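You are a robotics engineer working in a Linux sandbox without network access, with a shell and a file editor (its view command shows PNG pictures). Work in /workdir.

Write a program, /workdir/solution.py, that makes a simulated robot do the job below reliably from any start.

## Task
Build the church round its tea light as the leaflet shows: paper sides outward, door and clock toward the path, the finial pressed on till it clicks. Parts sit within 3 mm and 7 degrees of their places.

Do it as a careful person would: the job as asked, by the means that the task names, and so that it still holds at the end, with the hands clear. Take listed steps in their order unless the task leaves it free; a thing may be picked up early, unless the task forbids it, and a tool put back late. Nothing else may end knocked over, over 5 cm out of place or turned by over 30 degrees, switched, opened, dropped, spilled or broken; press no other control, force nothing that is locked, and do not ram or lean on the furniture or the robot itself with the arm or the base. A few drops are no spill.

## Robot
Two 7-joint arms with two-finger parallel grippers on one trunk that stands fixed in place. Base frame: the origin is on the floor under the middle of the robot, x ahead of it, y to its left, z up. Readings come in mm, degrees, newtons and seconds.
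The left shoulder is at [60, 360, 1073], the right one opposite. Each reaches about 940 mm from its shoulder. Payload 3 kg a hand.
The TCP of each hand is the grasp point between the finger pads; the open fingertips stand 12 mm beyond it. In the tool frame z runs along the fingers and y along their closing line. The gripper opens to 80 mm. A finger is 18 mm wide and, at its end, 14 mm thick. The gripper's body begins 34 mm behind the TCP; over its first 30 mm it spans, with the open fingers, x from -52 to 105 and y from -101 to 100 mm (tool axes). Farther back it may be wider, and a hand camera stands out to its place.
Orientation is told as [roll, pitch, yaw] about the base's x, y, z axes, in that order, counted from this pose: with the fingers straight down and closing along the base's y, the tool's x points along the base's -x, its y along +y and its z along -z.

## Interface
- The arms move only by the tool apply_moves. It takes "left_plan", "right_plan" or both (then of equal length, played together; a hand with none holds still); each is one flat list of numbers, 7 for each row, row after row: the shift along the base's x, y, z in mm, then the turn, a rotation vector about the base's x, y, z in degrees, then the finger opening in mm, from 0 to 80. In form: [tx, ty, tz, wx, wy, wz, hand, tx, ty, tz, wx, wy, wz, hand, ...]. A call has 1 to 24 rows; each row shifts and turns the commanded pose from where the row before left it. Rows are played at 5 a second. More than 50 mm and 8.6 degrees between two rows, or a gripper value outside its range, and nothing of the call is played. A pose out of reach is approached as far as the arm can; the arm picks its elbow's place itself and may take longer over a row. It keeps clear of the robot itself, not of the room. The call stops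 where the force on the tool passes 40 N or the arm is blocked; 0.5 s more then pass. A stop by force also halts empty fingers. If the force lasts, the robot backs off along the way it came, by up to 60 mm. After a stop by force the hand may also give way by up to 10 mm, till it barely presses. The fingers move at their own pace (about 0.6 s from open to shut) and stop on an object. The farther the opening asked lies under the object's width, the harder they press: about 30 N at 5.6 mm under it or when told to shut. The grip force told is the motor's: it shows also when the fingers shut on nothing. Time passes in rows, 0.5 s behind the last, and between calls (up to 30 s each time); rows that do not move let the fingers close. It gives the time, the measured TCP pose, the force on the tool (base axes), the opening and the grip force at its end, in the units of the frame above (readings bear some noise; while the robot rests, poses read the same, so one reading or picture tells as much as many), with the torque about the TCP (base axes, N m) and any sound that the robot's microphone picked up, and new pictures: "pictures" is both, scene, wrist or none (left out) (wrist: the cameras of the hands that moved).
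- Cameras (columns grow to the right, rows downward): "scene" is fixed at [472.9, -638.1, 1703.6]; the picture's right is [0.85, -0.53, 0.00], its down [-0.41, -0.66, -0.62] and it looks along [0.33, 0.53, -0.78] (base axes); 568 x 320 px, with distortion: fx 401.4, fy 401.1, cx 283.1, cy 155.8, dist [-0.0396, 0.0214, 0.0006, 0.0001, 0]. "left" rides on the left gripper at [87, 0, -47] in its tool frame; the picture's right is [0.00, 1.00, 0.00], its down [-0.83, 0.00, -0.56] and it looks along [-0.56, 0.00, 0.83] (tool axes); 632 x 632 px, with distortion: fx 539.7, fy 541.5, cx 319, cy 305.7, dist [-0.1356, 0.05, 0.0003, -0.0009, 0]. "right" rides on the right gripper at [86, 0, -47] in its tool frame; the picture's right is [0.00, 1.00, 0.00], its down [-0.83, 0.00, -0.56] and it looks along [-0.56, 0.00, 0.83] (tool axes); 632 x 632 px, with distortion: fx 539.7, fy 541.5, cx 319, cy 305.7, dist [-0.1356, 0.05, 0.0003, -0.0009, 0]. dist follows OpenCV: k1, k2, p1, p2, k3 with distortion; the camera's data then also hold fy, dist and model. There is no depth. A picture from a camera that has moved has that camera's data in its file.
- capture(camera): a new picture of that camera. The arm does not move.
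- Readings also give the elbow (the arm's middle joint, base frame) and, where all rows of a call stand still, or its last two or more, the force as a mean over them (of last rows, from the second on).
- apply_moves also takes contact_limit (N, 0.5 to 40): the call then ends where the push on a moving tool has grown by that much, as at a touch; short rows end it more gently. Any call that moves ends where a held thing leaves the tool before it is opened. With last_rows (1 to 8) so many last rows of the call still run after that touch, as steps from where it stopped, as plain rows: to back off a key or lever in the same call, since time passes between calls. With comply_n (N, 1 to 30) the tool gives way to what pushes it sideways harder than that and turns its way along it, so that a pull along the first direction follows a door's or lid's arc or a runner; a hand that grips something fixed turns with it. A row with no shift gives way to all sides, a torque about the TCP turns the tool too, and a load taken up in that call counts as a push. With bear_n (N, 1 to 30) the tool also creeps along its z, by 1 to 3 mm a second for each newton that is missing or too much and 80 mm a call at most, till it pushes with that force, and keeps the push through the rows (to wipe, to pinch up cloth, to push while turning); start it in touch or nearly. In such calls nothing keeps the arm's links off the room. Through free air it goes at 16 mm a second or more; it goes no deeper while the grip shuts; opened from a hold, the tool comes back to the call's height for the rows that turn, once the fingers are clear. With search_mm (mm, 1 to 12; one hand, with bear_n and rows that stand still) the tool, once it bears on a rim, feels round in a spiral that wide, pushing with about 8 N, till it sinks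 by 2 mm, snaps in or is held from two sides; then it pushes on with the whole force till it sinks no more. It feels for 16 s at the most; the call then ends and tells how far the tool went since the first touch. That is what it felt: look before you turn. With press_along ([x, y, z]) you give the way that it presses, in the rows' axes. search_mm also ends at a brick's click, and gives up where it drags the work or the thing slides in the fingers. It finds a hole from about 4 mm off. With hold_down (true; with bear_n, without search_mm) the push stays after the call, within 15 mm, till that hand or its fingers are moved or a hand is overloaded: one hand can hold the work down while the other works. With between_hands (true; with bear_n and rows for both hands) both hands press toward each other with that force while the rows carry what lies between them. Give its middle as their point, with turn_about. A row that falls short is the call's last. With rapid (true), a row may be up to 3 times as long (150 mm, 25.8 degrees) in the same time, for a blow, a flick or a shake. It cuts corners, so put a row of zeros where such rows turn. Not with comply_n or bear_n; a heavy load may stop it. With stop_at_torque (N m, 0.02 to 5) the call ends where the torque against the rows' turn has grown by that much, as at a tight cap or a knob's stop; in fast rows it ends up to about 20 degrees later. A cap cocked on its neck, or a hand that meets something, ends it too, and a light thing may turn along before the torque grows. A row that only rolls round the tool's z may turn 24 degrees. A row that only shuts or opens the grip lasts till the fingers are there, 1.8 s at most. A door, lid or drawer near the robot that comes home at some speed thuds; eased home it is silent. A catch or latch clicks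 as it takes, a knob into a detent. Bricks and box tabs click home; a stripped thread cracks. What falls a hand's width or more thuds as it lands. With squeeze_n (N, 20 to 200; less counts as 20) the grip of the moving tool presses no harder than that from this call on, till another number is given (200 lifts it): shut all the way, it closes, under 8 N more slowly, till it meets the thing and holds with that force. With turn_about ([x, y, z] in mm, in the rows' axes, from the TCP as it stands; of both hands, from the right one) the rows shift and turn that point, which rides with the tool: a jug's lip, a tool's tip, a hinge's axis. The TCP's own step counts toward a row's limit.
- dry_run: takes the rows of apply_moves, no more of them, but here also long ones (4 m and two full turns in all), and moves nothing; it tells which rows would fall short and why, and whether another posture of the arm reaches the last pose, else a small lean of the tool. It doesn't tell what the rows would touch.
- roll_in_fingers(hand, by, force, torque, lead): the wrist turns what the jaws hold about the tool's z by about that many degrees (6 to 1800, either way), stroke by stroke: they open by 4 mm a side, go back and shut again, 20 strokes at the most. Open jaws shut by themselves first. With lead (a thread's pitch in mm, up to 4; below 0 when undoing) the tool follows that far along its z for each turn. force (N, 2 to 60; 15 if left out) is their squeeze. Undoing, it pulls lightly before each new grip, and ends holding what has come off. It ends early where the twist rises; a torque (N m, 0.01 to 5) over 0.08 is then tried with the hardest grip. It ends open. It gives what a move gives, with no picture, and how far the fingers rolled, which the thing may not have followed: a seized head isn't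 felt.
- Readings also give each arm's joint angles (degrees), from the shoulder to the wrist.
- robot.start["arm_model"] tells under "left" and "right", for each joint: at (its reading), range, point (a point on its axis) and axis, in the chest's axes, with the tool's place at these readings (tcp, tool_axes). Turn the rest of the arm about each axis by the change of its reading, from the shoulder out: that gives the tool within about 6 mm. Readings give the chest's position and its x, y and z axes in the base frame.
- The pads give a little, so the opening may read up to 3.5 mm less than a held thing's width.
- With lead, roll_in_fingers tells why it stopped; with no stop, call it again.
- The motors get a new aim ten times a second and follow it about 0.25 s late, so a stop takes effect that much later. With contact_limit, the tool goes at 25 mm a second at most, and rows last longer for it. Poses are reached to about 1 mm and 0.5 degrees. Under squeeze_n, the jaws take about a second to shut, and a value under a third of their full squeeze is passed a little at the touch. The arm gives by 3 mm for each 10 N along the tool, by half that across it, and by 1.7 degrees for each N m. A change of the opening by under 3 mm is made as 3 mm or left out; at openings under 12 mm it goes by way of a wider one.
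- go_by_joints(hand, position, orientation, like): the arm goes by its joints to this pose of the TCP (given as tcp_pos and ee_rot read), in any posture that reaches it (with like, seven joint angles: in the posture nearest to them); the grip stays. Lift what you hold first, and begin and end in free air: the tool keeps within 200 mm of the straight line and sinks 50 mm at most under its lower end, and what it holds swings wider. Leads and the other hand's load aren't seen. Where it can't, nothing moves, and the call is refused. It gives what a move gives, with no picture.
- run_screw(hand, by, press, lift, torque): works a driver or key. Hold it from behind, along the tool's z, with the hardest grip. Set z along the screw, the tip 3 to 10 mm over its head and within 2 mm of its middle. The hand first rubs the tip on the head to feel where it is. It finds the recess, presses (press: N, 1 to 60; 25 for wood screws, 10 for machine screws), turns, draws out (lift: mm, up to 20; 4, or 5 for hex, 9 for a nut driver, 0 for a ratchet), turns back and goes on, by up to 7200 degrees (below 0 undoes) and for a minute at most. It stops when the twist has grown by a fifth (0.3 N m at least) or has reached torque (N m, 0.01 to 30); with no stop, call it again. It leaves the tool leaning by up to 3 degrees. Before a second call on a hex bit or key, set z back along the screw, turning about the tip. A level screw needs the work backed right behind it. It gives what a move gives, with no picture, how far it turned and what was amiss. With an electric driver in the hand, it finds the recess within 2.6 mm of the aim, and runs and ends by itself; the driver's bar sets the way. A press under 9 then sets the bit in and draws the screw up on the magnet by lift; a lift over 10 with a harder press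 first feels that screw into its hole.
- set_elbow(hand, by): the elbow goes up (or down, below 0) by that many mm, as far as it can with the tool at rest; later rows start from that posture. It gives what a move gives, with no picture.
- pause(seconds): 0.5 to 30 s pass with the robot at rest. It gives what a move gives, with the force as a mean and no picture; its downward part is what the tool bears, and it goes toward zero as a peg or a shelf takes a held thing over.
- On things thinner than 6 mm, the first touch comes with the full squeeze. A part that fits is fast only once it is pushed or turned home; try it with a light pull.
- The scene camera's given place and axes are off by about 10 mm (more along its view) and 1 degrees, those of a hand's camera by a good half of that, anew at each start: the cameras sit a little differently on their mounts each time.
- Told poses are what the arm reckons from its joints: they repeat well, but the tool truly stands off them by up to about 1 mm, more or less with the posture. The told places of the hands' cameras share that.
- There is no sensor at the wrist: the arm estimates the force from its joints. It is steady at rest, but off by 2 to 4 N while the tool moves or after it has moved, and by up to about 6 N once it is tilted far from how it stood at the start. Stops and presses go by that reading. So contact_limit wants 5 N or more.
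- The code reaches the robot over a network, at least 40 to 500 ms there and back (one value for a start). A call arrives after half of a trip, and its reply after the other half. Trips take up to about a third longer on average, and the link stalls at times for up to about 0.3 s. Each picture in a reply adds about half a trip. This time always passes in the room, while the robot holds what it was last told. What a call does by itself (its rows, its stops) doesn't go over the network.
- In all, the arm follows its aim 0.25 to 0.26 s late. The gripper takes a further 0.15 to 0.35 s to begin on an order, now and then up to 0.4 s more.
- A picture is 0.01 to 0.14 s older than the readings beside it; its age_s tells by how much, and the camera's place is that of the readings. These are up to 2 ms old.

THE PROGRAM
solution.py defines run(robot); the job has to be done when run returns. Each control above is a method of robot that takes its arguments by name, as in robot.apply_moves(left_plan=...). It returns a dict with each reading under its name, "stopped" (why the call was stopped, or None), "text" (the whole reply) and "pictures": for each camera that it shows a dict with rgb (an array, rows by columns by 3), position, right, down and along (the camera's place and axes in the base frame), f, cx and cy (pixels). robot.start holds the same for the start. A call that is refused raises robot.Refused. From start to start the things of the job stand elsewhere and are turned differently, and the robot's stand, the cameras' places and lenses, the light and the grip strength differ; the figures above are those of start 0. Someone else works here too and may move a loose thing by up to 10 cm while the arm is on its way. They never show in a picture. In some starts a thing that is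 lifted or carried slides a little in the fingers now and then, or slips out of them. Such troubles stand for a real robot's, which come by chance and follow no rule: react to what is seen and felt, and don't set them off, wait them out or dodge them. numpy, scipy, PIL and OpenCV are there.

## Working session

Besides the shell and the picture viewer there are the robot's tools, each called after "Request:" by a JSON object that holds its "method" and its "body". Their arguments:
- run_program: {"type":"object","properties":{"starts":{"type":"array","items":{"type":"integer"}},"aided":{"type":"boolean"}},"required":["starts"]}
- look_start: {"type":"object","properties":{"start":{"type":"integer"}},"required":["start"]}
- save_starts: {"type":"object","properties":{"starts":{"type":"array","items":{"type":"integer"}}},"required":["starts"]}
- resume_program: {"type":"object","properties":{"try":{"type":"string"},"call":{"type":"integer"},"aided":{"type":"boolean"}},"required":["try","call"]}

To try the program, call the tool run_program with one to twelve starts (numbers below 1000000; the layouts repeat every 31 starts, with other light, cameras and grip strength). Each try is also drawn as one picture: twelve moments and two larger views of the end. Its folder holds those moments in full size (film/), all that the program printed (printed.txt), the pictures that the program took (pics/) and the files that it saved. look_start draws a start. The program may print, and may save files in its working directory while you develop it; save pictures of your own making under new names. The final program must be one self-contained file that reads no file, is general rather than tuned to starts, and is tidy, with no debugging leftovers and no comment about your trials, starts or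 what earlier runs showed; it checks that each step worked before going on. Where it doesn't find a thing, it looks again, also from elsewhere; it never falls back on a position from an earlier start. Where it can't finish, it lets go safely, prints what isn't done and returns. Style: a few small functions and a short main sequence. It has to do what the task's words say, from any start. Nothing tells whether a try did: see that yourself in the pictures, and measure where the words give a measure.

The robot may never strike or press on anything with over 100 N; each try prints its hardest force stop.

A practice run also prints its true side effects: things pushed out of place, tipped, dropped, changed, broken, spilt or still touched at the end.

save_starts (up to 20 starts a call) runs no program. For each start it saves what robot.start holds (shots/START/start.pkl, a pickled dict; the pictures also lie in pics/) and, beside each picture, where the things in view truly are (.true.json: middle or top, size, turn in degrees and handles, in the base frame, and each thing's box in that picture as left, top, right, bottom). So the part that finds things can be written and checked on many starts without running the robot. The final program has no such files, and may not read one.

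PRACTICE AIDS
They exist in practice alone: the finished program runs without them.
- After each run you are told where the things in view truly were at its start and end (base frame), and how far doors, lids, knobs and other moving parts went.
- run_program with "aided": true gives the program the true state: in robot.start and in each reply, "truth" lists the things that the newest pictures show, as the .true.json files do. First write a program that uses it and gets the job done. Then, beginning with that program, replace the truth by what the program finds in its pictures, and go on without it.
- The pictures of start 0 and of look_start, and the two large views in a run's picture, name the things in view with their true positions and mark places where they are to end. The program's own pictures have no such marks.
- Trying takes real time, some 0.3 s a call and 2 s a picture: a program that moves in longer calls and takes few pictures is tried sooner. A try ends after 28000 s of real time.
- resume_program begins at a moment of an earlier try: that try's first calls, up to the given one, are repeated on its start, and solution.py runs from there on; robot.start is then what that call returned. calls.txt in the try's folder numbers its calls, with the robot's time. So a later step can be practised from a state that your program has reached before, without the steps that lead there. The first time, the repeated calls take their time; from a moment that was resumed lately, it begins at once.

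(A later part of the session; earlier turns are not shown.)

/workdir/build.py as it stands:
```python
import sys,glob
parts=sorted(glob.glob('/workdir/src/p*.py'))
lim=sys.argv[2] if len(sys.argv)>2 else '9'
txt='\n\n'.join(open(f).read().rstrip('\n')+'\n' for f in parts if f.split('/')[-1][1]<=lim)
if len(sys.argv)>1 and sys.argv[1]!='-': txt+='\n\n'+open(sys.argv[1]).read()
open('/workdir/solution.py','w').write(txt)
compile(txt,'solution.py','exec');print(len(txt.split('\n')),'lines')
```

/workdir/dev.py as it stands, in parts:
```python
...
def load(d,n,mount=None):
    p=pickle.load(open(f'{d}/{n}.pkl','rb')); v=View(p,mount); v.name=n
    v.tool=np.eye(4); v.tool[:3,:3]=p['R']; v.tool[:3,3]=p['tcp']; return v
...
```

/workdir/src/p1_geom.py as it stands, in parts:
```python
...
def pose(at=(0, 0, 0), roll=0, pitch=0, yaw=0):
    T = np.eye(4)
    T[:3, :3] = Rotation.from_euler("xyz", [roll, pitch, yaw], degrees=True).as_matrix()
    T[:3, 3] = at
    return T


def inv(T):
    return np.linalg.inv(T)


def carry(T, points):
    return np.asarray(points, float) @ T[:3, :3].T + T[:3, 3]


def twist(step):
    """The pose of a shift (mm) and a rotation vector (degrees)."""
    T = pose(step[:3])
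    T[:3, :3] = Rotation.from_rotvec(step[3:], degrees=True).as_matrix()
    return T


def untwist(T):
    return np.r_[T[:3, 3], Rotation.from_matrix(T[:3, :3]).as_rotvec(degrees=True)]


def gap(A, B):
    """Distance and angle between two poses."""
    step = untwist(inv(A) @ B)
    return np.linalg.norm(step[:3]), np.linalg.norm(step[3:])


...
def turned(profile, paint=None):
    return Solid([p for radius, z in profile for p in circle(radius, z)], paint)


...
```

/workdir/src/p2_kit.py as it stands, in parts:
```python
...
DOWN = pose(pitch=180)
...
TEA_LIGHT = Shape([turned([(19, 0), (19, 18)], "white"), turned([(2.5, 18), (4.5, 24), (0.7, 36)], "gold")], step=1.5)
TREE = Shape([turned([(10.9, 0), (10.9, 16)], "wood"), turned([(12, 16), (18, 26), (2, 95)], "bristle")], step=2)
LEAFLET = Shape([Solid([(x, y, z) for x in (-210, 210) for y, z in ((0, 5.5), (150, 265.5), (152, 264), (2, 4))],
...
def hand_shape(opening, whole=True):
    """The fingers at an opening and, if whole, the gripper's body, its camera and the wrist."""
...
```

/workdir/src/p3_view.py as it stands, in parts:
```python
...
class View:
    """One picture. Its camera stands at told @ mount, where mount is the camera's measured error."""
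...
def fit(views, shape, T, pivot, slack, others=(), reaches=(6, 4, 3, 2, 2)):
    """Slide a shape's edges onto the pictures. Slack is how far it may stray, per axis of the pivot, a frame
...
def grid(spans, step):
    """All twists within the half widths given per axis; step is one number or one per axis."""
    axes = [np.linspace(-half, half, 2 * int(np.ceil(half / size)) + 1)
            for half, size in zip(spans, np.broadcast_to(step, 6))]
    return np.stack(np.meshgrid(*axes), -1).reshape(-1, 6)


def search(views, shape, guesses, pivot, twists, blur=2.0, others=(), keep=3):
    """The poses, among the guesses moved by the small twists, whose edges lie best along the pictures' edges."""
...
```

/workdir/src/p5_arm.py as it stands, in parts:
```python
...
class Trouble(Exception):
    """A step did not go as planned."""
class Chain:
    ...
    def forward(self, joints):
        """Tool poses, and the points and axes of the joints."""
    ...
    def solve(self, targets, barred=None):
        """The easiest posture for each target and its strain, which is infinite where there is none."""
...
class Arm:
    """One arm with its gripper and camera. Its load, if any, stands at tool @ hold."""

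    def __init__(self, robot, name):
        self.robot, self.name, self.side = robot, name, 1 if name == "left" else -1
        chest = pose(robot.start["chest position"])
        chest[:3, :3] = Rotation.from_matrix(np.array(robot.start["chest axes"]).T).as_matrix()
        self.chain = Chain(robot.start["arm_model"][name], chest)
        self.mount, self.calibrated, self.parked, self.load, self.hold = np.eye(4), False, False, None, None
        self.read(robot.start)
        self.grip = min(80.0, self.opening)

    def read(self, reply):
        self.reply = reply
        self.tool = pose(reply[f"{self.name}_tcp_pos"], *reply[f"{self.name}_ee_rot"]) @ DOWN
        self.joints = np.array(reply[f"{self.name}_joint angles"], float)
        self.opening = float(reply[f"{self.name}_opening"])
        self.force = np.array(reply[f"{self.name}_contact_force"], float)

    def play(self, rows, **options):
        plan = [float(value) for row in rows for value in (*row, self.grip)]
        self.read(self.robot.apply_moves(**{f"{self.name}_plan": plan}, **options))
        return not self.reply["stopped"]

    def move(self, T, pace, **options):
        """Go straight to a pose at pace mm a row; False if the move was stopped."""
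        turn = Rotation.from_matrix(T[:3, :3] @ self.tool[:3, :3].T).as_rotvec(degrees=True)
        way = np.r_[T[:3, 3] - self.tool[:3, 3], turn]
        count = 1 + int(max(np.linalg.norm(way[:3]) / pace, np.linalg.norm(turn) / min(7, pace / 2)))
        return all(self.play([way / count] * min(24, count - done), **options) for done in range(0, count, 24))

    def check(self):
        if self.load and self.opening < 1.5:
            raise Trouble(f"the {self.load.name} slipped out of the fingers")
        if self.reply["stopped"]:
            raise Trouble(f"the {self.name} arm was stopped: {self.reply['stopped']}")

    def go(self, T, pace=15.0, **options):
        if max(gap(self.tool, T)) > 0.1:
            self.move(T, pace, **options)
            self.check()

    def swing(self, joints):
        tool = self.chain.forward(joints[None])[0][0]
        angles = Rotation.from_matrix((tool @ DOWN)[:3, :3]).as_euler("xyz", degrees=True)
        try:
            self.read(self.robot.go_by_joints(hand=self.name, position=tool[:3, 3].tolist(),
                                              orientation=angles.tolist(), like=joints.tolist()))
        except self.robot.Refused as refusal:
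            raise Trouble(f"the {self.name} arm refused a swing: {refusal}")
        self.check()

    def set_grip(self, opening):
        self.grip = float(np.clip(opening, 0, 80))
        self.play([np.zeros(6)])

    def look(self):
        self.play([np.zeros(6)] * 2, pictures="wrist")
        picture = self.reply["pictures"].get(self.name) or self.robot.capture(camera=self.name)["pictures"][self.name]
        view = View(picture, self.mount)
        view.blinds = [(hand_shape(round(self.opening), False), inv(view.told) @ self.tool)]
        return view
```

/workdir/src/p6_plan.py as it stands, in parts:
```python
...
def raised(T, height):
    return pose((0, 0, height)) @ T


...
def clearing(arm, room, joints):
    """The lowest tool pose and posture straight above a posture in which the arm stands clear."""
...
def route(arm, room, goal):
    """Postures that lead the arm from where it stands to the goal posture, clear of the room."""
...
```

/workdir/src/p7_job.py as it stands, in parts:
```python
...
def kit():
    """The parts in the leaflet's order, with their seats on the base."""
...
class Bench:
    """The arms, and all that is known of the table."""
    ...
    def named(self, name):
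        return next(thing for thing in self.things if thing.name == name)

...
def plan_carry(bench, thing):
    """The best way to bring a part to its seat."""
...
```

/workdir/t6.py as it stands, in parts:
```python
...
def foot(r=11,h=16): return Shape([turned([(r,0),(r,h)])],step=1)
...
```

View /workdir/my/a.png

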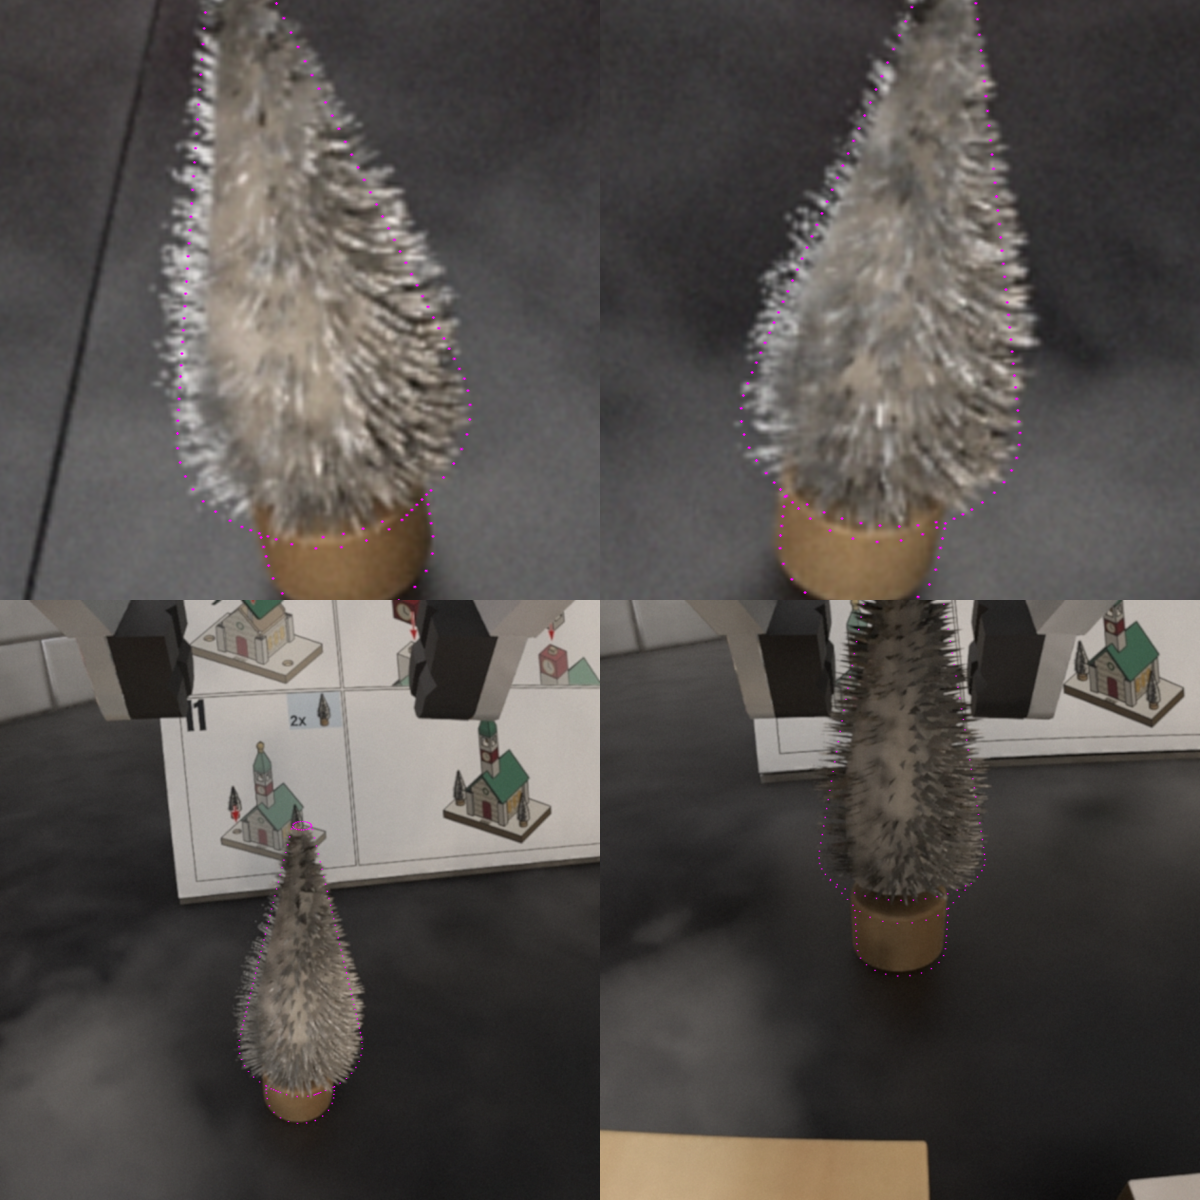

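```bash
cd /workdir; python3 - <<'E'
s=open('src/p5_arm.py').read()
s=s.replace('''Its load, if any, stands at tool @ hold."""''','''Its load, if any, stands at tool @ hold.
    Moves count from aim, the commanded pose, which is learnt anew from the readings after a stop."""''')
s=s.replace("        self.read(robot.start)\n","        self.aim, self.doubt = None, np.inf\n        self.read(robot.start)\n")
s=s.replace('''_contact_force"], float)
''','''_contact_force"], float)
        if reply["stopped"] or "out of reach" in reply["text"] or self.doubt == np.inf:
            self.aim, self.doubt = self.tool.copy(), 1.0
        elif abs(self.force[2]) < 8:
            self.aim = self.aim @ twist(untwist(inv(self.aim) @ self.tool) * self.doubt / (1 + self.doubt))
            self.doubt = self.doubt / (1 + self.doubt) + 0.02
''')
old=s[s.index("        turn = Rotation.from_matrix(T[:3, :3] @ self.tool"):s.index("    def check(")]
s=s.replace(old,'''        turn = Rotation.from_matrix(T[:3, :3] @ self.aim[:3, :3].T).as_rotvec(degrees=True)
        way = np.r_[T[:3, 3] - self.aim[:3, 3], turn]
        count = 1 + int(max(np.linalg.norm(way[:3]) / pace, np.linalg.norm(turn) / min(7, pace / 2)))
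        for done in range(0, count, 24):
            rows = min(24, count - done)
            self.aim[:3, 3] += way[:3] * rows / count
            self.aim[:3, :3] = twist(way * rows / count)[:3, :3] @ self.aim[:3, :3]
            if not self.play([way / count] * rows, **options):
                return False
        return True

''')
s=s.replace("if max(gap(self.tool, T)) > 0.1:","if max(gap(self.aim, T)) > 0.1:")
old=s[s.index("        try:\n            self.read(self.robot.go_by"):s.index("    def set_grip")]
s=s.replace(old,'''        try:
            reply = self.robot.go_by_joints(hand=self.name, position=tool[:3, 3].tolist(),
                                            orientation=angles.tolist(), like=joints.tolist())
        except self.robot.Refused as refusal:
            raise Trouble(f"the {self.name} arm refused a swing to {joints.round()}: {refusal}")
        self.aim, self.doubt = tool, 0.02
        self.read(reply)
        self.check()

''')
open('src/p5_arm.py','w').write(s)
E
cat > full.py <<'E'
from dev import *
for f in sorted(glob.glob('/workdir/src/p[5-9]_*.py')): exec(open(f).read(),globals())
class R: pass
def note(*a,**k): pass
def restore(s,k):
    r=R();r.start=pickle.load(open(f'/workdir/shots/{s%31}/start.pkl','rb'));b=Bench(r)
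    for t,(n,T) in zip(b.things,k['things']): t.T=T
    b.table=b.base.T[2,3]
    for a in b.arms: a.calibrated=True
    return b
E
cat > t7.py <<'E'
from full import *
K=pickle.load(open('runs/012_start3/kept.pkl','rb'))
b=restore(3,K[-2]);t=b.named('finial');p=plan_carry(b,t);a=p.arm
a.joints=np.array([-12.5, 12.5, 4.5, 115.8, -0.2, 47.8, -189.8]);a.load=t;a.hold=inv(p.grip.pose);t.T=None;a.opening=17
room=b.room();r=route(a,room,clearing(a,room,p.put_posture)[1])
for q in r: T=a.chain.forward(q[None])[0][0];print(q.round(),T[:3,3].round(),Rotation.from_matrix((T@DOWN)[:3,:3]).as_euler('xyz',degrees=True).round())
E
python3 t7.py
cat > x_tree.py <<'E'
np.set_printoptions(precision=1,suppress=True,linewidth=200)
def run(robot):
    a=Arm(robot,'left');T=pose((682,354,910),yaw=180)
    G=lambda z,t:T@pose((0,0,z),pitch=t)@DOWN
    a.go(raised(a.tool,120),30);a.swing(a.chain.solve(raised(G(40,45),150)[None])[0][0]);a.set_grip(56)
    for z,t in((24,50),(32,50),(38,45),(44,40),(50,35),(56,25),(62,10)):
        g=G(z,t);a.go(raised(g,70));a.go(g,10);a.set_grip(0);o=[a.opening,(a.tool[:3,3]-g[:3,3]).round(1)]
        a.move(raised(g,20),5);o.append(a.opening);a.play([np.zeros(6)]*20);a.look();o.append(a.opening)
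        print(z,t,o,[(x['centre'],x['tilt']) for x in a.reply['truth'] if x['name']=='snowy tree' and x['centre'][1]>330])
        a.move(g,5);a.set_grip(56);a.go(raised(g,70))
E
python3 build.py x_tree.py 6
```

```text
finial right cost 3.88 tilt 90
[ -12.   12.    4.  116.   -0.   48. -190.] [ 658. -444.  990.] [  -0.    4. -178.]
[  -3.   31.    7.   74.   43.   85. -136.] [ 740. -187. 1119.] [-28. -40. 142.]
[  7.  50.  10.  33.  87. 122. -81.] [ 632.  -36. 1355.] [171. -90. -36.]
[   5.   43.    9.   57.   78.  122. -101.] [ 633.  -36. 1245.] [ 47. -90.  88.]
693 lines
```

Request:
{"method": "run_program", "body": {"starts": [0], "aided": true}}

```text
start 0: the program ran to its end; ended at 126 s after 66 calls; force stops 0; side effects: none; picture: runs/013_start0/film.png
truly, at the start (base frame, mm): church base middle [652.0, -32.0, 951.0], turned -90.0 degrees; battery tea light middle [562.0, -196.0, 928.0], turned 26.0 degrees; window wall middle [598.0, 233.0, 949.0], turned -115.0 degrees; window wall middle [636.0, 215.0, 949.0], turned -115.0 degrees; red door gable middle [674.0, 197.0, 975.0], turned -115.0 degrees; blue window gable middle [712.0, 180.0, 975.0], turned -115.0 degrees; church roof middle [705.0, -244.0, 955.0], turned -90.0 degrees; clock block middle [767.0, -363.0, 929.0], turned 34.0 degrees; belfry middle [632.0, -359.0, 934.0], turned 50.0 degrees; spire middle [896.0, -335.0, 941.0], turned -126.0 degrees; snowy tree middle [682.0, 354.0, 957.0], turned 13.0 degrees; snowy tree middle [753.0, 300.0, 957.0], turned 166.0 degrees; finial middle [818.0, -332.0, 919.0], turned -25.0 degrees; wall holder middle [655.0, 206.0, 919.0], turned -115.0 degrees; leaflet middle [1005.0, -51.0, 1043.0], turned -84.0 degrees
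truly, at the end (base frame, mm): church base middle [652.0, -32.0, 951.0], turned -90.0 degrees; battery tea light middle [562.0, -196.0, 928.0], turned 26.0 degrees; window wall middle [589.0, 225.0, 949.0], turned -113.0 degrees; window wall middle [636.0, 208.0, 949.0], turned -113.0 degrees; red door gable middle [671.0, 193.0, 975.0], turned -113.0 degrees; blue window gable middle [710.0, 176.0, 975.0], turned -113.0 degrees; church roof middle [705.0, -244.0, 955.0], turned -90.0 degrees; clock block middle [767.0, -363.0, 929.0], turned 34.0 degrees; belfry middle [632.0, -359.0, 934.0], turned 50.0 degrees; spire middle [896.0, -335.0, 941.0], turned -126.0 degrees; snowy tree middle [682.0, 354.0, 957.0], turned 15.0 degrees; snowy tree middle [753.0, 300.0, 957.0], turned 166.0 degrees; finial middle [818.0, -332.0, 919.0], turned -25.0 degrees; glitter tin middle [620.0, 422.0, 919.0], turned -45.0 degrees; house ornament middle [551.0, 354.0, 919.0], turned -40.0 degrees; trims box middle [664.0, 509.0, 919.0], turned 41.0 degrees
24 50 [34.3, array([-0.4, -1. ,  8.4]), 34.3, 34.3] [([682.0, 354.0, 969.0], 1)]
32 50 [34.3, array([ 0.5, -0.4,  3.7]), 34.3, 34.3] [([682.0, 353.0, 974.0], 1)]
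38 45 [34.3, array([-0.4, -0.1, -1.3]), 34.3, 34.3] [([682.0, 354.0, 978.0], 0)]
44 40 [34.3, array([0. , 0.2, 0.1]), 34.3, 34.3] [([683.0, 354.0, 977.0], 0)]
50 35 [34.1, array([ 0. ,  0.2, -0.7]), 34.1, 34.1] [([682.0, 354.0, 978.0], 0)]
56 25 [33.6, array([-0.1, -0.8,  1.3]), 33.6, 33.6] [([683.0, 354.0, 975.0], 1)]
62 10 [29.5, array([ 0.1, -0.4,  0. ]), 28.6, 28.6] [([683.0, 354.0, 975.0], 0)]
```

```bash
cd /workdir; python3 - <<'E'
s=open('src/p2_kit.py').read()
s=s.replace('turned([(12, 16), (18, 26), (2, 95)], "bristle")','turned([(12, 16), (17.5, 26), (17, 42), (2, 95)], "bristle")')
open('src/p2_kit.py','w').write(s)
E
cat > t8.py <<'E'
from full import *
import time
SH={t.name:t.shape for t in kit()}
def mk(k):
    v=View(k['pic'],k['mount']);v.blinds=[(hand_shape(round(k['opening']),False),inv(v.told)@k['tool'])];return v
def hold_fit(v,shape,tool,hold):
    pivot=inv(hold);now=tool@hold
    starts=search([v],shape,[now],pivot,grid((7,0,7,0,10,0),(.7,1,.7,1,1.25,1)),3,keep=4)
    fits=[fit([v],shape,T,pivot,(2,.5,2,.3,2,.3),(),(8,6,4,3,3)) for T in [now]+starts]
    return fits
if __name__=='__main__':
  rng=np.random.default_rng(0)
  for d in sys.argv[1:]:
    K=pickle.load(open(f'runs/{d}/kept.pkl','rb'))
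    for k in K:
        if k['when'] not in('gripped','hover'): continue
        v=mk(k);sh=SH[k['name']];f=hold_fit(v,sh,k['tool'],k['hold']);T0=k['tool']@k['hold']
        e=lambda T:untwist(inv(k['tool'])@T@inv(k['hold']))
        b=max(f,key=lambda p:p[1]);foot=lambda T:np.abs(carry(inv(f[0][0])@T,sh.corners[sh.corners[:,2]<1])-sh.corners[sh.corners[:,2]<1]).max()
        errs=[]
        for i in range(3):
            h=twist(rng.uniform(-1,1,6)*[4,0,4,0,6,0])@k['hold'];errs.append(foot(max(hold_fit(v,sh,k['tool'],h),key=lambda p:p[1])[0]))
        print(k['name'][:9].ljust(9),k['when'][:4],e(f[0][0])[:5].round(1),'%.2f'%f[0][1],'best %.2f off %.1f'%(b[1],foot(b[0])),'pert',np.round(errs,1))
E
python3 t8.py 012_start2 012_start3
```

```text
tea light grip [ 0.5  0.2 -0.8 -0.2 -0.9] 0.75 best 0.77 off 0.3 pert [0.3 0.2 0.3]
tea light hove [-0.2  0.  -0.7 -0.2 -1. ] 0.73 best 0.77 off 1.0 pert [0.2 1.  0.9]
first win grip [-0.1  0.6  1.2 -0.  -0.2] 0.94 best 0.94 off 0.0 pert [1.5 2.1 3.2]
first win hove [-0.8 -0.1  1.4 -0.1 -0.6] 0.93 best 0.93 off 0.0 pert [3.8 0.5 0.4]
second wi grip [ 0.6 -0.6  1.8 -0.  -1.7] 0.97 best 0.97 off 0.0 pert [1.5 2.6 2.5]
second wi hove [-0.4 -0.3  0.9 -0.1 -0.3] 0.94 best 0.94 off 6.3 pert [0.8 1.6 1.4]
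blue wind grip [-0.3  0.3  0.5  0.2 -0.2] 0.54 best 0.75 off 9.2 pert [ 7.5 11.2 10. ]
blue wind hove [ 2.2 -0.3 -4.   0.  -1. ] 0.91 best 0.93 off 7.9 pert [0.6 0.1 2. ]
red door  grip [-0.4 -0.2  1.  -0.2 -0.2] 0.93 best 0.93 off 0.0 pert [0.2 0.2 0.2]
red door  hove [-0.2 -0.2 -0.3  0.1 -0.4] 0.93 best 0.95 off 0.1 pert [3.4 0.1 0.7]
roof      grip [-0.2  0.7  0.  -0.   0.1] 0.90 best 0.90 off 0.0 pert [0. 0. 0.]
roof      hove [ 0.5  0.4 -0.7 -0.   0.1] 0.91 best 0.94 off 0.0 pert [0.1 0.1 0.1]
clock blo grip [ 0.2 -0.1 -0.6  0.  -1.8] 0.97 best 0.97 off 0.0 pert [0.1 0.1 0.1]
clock blo hove [-0.  -0.1 -0.6  0.1 -1.7] 0.99 best 0.99 off 0.0 pert [0.1 0.  0. ]
belfry    grip [ 0.  -0.6 -0.7  0.5 -1.1] 0.74 best 0.74 off 0.0 pert [0.7 0.7 0.7]
belfry    hove [-0.5  0.  -0.   0.7  0.8] 0.46 best 0.90 off 1.9 pert [1.9 1.9 1.9]
spire     grip [-0.   0.7 -0.1  0.3  0.7] 1.00 best 1.00 off 0.0 pert [0.1 0.  0. ]
spire     hove [-1.7 -0.  -0.8  0.4  0.2] 0.93 best 0.93 off 0.0 pert [0.1 0.1 0.1]
finial    grip [ 0.8  0.2 -1.1 -0.   1.6] 0.77 best 0.89 off 0.2 pert [0.2 0.2 0.2]
finial    hove [-0.7  0.8  0.1 -0.   1.5] 0.81 best 0.82 off 0.1 pert [0.1 0.1 0.1]
first tre grip [-0.2  0.2 -0.6 -0.3 -0.9] 0.42 best 0.49 off 2.9 pert [3.2 2.6 2.9]
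tea light grip [ 0.8 -0.3 -1.2  0.  -1. ] 0.78 best 0.83 off 0.4 pert [0.4 0.3 0.4]
tea light hove [ 0.3  0.4 -1.5 -0.3 -0.2] 0.78 best 0.78 off 0.0 pert [0.1 0.1 0.1]
first win grip [0.2 0.2 0.3 0.  0.1] 0.96 best 1.00 off 1.1 pert [0.6 0.7 1.1]
first win hove [ 0.   0.4  0.9  0.  -0.4] 0.94 best 0.94 off 0.0 pert [0.9 1.1 1. ]
second wi grip [ 0.3  0.3  0.4  0.1 -0.8] 1.00 best 1.00 off 0.0 pert [1.3 0.5 0.8]
second wi hove [ 0.1  0.1 -0.5  0.   1.3] 0.79 best 0.91 off 6.9 pert [1.3 6.1 6.1]
blue wind grip [ 0.4  0.1 -0.4  0.2 -0.3] 0.94 best 0.98 off 2.7 pert [2.5 2.7 1.3]
blue wind hove [ 1.4 -0.1 -3.4  0.  -0.6] 0.94 best 0.96 off 4.5 pert [4.2 3.6 4. ]
red door  grip [ 1.5  0.2 -3.9 -0.  -0.5] 0.90 best 0.99 off 4.6 pert [4.6 4.6 4.4]
red door  hove [-0.7  0.1  0.6  0.1  0.2] 0.98 best 0.99 off 1.8 pert [1.7 1.6 1.3]
roof      grip [-0.   0.5 -0.2  0.   0.3] 0.75 best 0.75 off 0.1 pert [0.1 0.1 0.1]
roof      hove [ 0.1  0.2 -0.4  0.   0.2] 0.74 best 0.74 off 0.0 pert [0.1 0.3 0.1]
clock blo grip [ 0.3  0.1 -0.5  0.1 -0.4] 0.62 best 0.71 off 0.5 pert [0.5 0.5 0.1]
clock blo hove [ 0.1 -0.4 -1.4  0.3 -1.2] 0.75 best 0.98 off 0.9 pert [0.9 0.9 0.9]
belfry    grip [ 0.1  0.9 -0.8 -0.4 -1.1] 0.80 best 0.80 off 0.0 pert [2.9 2.3 0. ]
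belfry    hove [ 0.   0.7 -1.  -0.5 -0.8] 0.77 best 0.93 off 0.6 pert [0.6 0.6 0.6]
spire     grip [ 0.2  0.4 -0.8  0.4  0.5] 0.98 best 0.98 off 0.1 pert [0. 0. 0.]
spire     hove [-0.2  0.6 -0.5  0.3  0.6] 0.96 best 0.96 off 0.0 pert [0.  0.7 2.2]
finial    grip [ 1.   0.8 -1.2 -0.1  1.2] 0.79 best 0.81 off 0.2 pert [0.4 0.3 0.3]
```

```bash
cd /workdir && ls && wc -l src/* && cat src/p1_geom.py src/p2_kit.py
```

```text
build.py
dev.py
f1.py
full.py
kin0.py
lg.sh
lib0.py
mont.py
my
nv.py
pics
runs
shots
solution.py
src
start0
t1.py
t2.py
t3.py
t4.py
t5.py
t6.py
t7.py
t8.py
tab.py
x_aid.py
x_survey.py
x_tree.py
  142 src/p1_geom.py
   69 src/p2_kit.py
  162 src/p3_view.py
  163 src/p5_arm.py
  136 src/p6_plan.py
  240 src/p7_job.py
  912 total
import collections
import functools

import cv2
import numpy as np
from scipy.ndimage import gaussian_filter1d
from scipy.optimize import least_squares
from scipy.spatial import ConvexHull
from scipy.spatial.transform import Rotation

# ---------------------------------------------------------------- poses (4 x 4, mm)


def pose(at=(0, 0, 0), roll=0, pitch=0, yaw=0):
    T = np.eye(4)
    T[:3, :3] = Rotation.from_euler("xyz", [roll, pitch, yaw], degrees=True).as_matrix()
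    T[:3, 3] = at
    return T


def inv(T):
    return np.linalg.inv(T)


def carry(T, points):
    return np.asarray(points, float) @ T[:3, :3].T + T[:3, 3]


def twist(step):
    """The pose of a shift (mm) and a rotation vector (degrees)."""
    T = pose(step[:3])
    T[:3, :3] = Rotation.from_rotvec(step[3:], degrees=True).as_matrix()
    return T


def untwist(T):
    return np.r_[T[:3, 3], Rotation.from_matrix(T[:3, :3]).as_rotvec(degrees=True)]


def gap(A, B):
    """Distance and angle between two poses."""
    step = untwist(inv(A) @ B)
    return np.linalg.norm(step[:3]), np.linalg.norm(step[3:])


def heading(T):
    return np.degrees(np.arctan2(T[1, 0], T[0, 0]))


def lean(T):
    return np.degrees(np.arccos(np.clip(T[2, 2], -1, 1)))


def unit(v):
    return v / np.maximum(np.linalg.norm(v, axis=-1, keepdims=True), 1e-9)


# ---------------------------------------------------------------- shapes


class Solid:
    """A convex solid: its planes, and its edges with the normals of the faces that meet there."""

    def __init__(self, points, paint=None):
        hull = ConvexHull(np.asarray(points, float))
        self.paint = paint
        self.corners = hull.points[hull.vertices]
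        self.triangles = hull.points[hull.simplices]
        self.normals = hull.equations[:, :3]
        self.planes = np.unique(hull.equations.round(5) + 0.0, axis=0)
        self.middle = (self.corners.min(0) + self.corners.max(0)) / 2
        self.radius = np.linalg.norm(self.corners - self.middle, axis=1).max()
        self.edges = [(*hull.points[np.delete(hull.simplices[i], k)], self.normals[i], self.normals[j])
                      for i, row in enumerate(hull.neighbors) for k, j in enumerate(row)
                      if i < j and self.normals[i] @ self.normals[j] < 0.99999]

    def distance(self, points):
        return (points @ self.planes[:, :3].T + self.planes[:, 3]).max(1)

    def hides(self, eye, points, margin=-0.15):
        """Which sight lines from the eye to the points pass through the solid."""
        rays = points - eye
        near = np.linalg.norm(np.cross(unit(rays), self.middle - eye), axis=1) < self.radius + abs(margin) * 2
        start = self.planes[:, :3] @ eye + self.planes[:, 3] - margin
        rate = rays[near] @ self.planes[:, :3].T
        cross = -start / np.where(abs(rate) < 1e-9, 1e-9, rate)
        enter = np.where(rate < -1e-9, cross, 0).max(1, initial=0)
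        leave = np.where(rate > -1e-9, cross, 1).min(1, initial=1)
        near[near] = enter < leave
        return near


class Shape:
    """Solids and flat outlines, with points spread along all their edges."""

    def __init__(self, solids, outlines=(), step=2.0):
        self.solids = solids
        self.corners = np.vstack([s.corners for s in solids])
        self.middle = (self.corners.min(0) + self.corners.max(0)) / 2
        edges = [e for s in solids for e in s.edges]
        edges += [(a, b, n, n) for line, n in outlines for a, b in zip(line, np.roll(line, -1, 0))]
        rows = []
        for a, b, left, right in edges:
            count = max(1, int(np.linalg.norm(b - a) / step))
            rows += [(a + (b - a) * (i + 0.5) / count, unit(b - a), left, right) for i in range(count)]
        self.points, self.along, self.left, self.right = np.array(rows, float).transpose(1, 0, 2)
        bend = (self.left * self.right).sum(1)
        self.sharp = (bend < 0.85) | (bend > 0.99999)

    def hides(self, eye, points, margin=-0.15):
        return np.any([s.hides(eye, points, margin) for s in self.solids], axis=0)

    def distance(self, points):
        return np.min([s.distance(points) for s in self.solids], axis=0)

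    def showing(self, eye):
        """Indices of the edge points that an eye, given in the shape's frame, can see."""
        sight = unit(eye - self.points)
        left, right = (self.left * sight).sum(1), (self.right * sight).sum(1)
        index = np.flatnonzero((left * right < 0) | (self.sharp & (np.minimum(left, right) > 0.1)))
        return index[~self.hides(eye, self.points[index])]


def square(x, y, z, at=(0, 0)):
    return [(at[0] + i * x, at[1] + j * y, z) for i, j in ((-1, -1), (1, -1), (1, 1), (-1, 1))]


def circle(radius, z, at=(0, 0), count=24):
    angles = np.arange(count) * 2 * np.pi / count
    return [(at[0] + radius * np.cos(a), at[1] + radius * np.sin(a), z) for a in angles]


def box(x, y, z, paint=None):
    return Solid([(i, j, k) for i in x for j in y for k in z], paint)


def turned(profile, paint=None):
    return Solid([p for radius, z in profile for p in circle(radius, z)], paint)


def slab(outline, y, paint=None):
    return Solid([(x, j, z) for x, z in outline for j in y], paint)
# ---------------------------------------------------------------- the kit and the hand, in their own frames
# A part's origin is the middle of its underside; its front (paper, clock, path) faces -y.

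UP = np.array([0.0, 0.0, 1.0])
DOWN = pose(pitch=180)
SLOTS = (-63, -21, 21, 63)
STUB = -24.7


def chamfered(x, y, z, cut, paint):
    x, y = sorted(x), sorted(y)
    top = [(i, j, z[1]) for i in (x[0] + cut, x[1] - cut) for j in (y[0] + cut, y[1] - cut)]
    return Solid([(i, j, k) for i in x for j in y for k in (z[0], z[1] - cut)] + top, paint)


def peg(z, y=0):
    return chamfered((-6, 6), (y - 6, y + 6), (z, z + 8), 1.5, "wood")


def base_shape():
    inner, groove, outer, across = (-9, -3.35), (-3.35, 3.35), (3.35, 9), (-9, 9)
    bars = ((groove, groove), (inner, inner), (outer, (-9, 3.35)), (across, outer))
    posts = [chamfered(i * (48 + np.array(x)), j * (52 + np.array(y)), (20, 82.2), 1.2, "white")
             for i in (-1, 1) for j in (-1, 1) for x, y in bars]
    holes = [circle(19.7, 20, count=40), circle(11.55, 20, (-98, -30)), circle(11.55, 20, (98, -30))]
    return Shape([box((-120, 120), (-75, 75), (0.4, 20), "white")] + posts, [(np.array(h), UP) for h in holes], 4)


def roof_shape():
    halves = [slab([(0, 60), (i * 59.9, 0), (i * 53.7, 0), (0, 53.7)], (-66, 66), "green") for i in (-1, 1)]
    stub = [slab([(0, 59.9), (i * 17, 43), (i * 17, 83), (0, 83)], (STUB - 17, STUB + 17), "white") for i in (-1, 1)]
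    return Shape(halves + stub + [peg(83, STUB)], step=2.5)


def block_shape(height, paint):
    return Shape([box((-17, 17), (-17, 17), (0, height), paint), peg(height)], step=1.5)


BASE = base_shape()
ROOF = roof_shape()
HOLDER = Shape([box((-58, 58), (-82.5, 82.5), (0, 18), "wood")], step=3)
WALL = Shape([box((-48, 48), (-3, 3), (0, 66), "paper")])
GABLE = Shape([slab([(-44, 0), (44, 0), (44, 74), (0, 118), (-44, 74)], (-3, 3), "paper")])
CLOCK = block_shape(30, "red")
BELFRY = block_shape(40, "white")
SPIRE = Shape([Solid(square(17, 17, 0) + square(17, 17, 16.6) + square(5, 5, 55), "green"),
               turned([(2.5, 55), (2.5, 61.5), (1, 63)], "wood")], step=1.5)
FINIAL = Shape([turned([(7, 0), (7, 11)], "gold"),
                turned([(7, 11), (9.5, 14.2), (9.5, 21.7), (2.2, 30)], "gold")], step=1)
TEA_LIGHT = Shape([turned([(19, 0), (19, 18)], "white"), turned([(2.5, 18), (4.5, 24), (0.7, 36)], "gold")], step=1.5)
TREE = Shape([turned([(10.9, 0), (10.9, 16)], "wood"), turned([(12, 16), (17.5, 26), (17, 42), (2, 95)], "bristle")], step=2)
LEAFLET = Shape([Solid([(x, y, z) for x in (-210, 210) for y, z in ((0, 5.5), (150, 265.5), (152, 264), (2, 4))],
                       "white")], step=8)


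@functools.lru_cache(None)
def hand_shape(opening, whole=True):
    """The fingers at an opening and, if whole, the gripper's body, its camera and the wrist."""
    solids = []
    for side in (-1, 1):
        def level(half, near, far, z):
            return [(x, side * (opening / 2 + y), z) for x in (-half, half) for y in (near, far)]
        solids += [Solid(level(9, 0, 14, 12) + level(9, 0, 15, -6.5)),
                   Solid(level(10, 6, 16, -6.5) + level(11, 12, 28, -25) + level(11, 12, 28, -34))]
    if whole:
        solids += [Solid(square(20, 101, -34) + square(31, 104, -100) + square(31, 95, -150)),
                   box((-52, -26), (-19, 19), (-84, -44)),
                   slab([(71, -62), (91, -45), (108, -64), (92, -83), (25, -104), (25, -90)], (-18, 18))]
    return Shape(solids, step=5)
```

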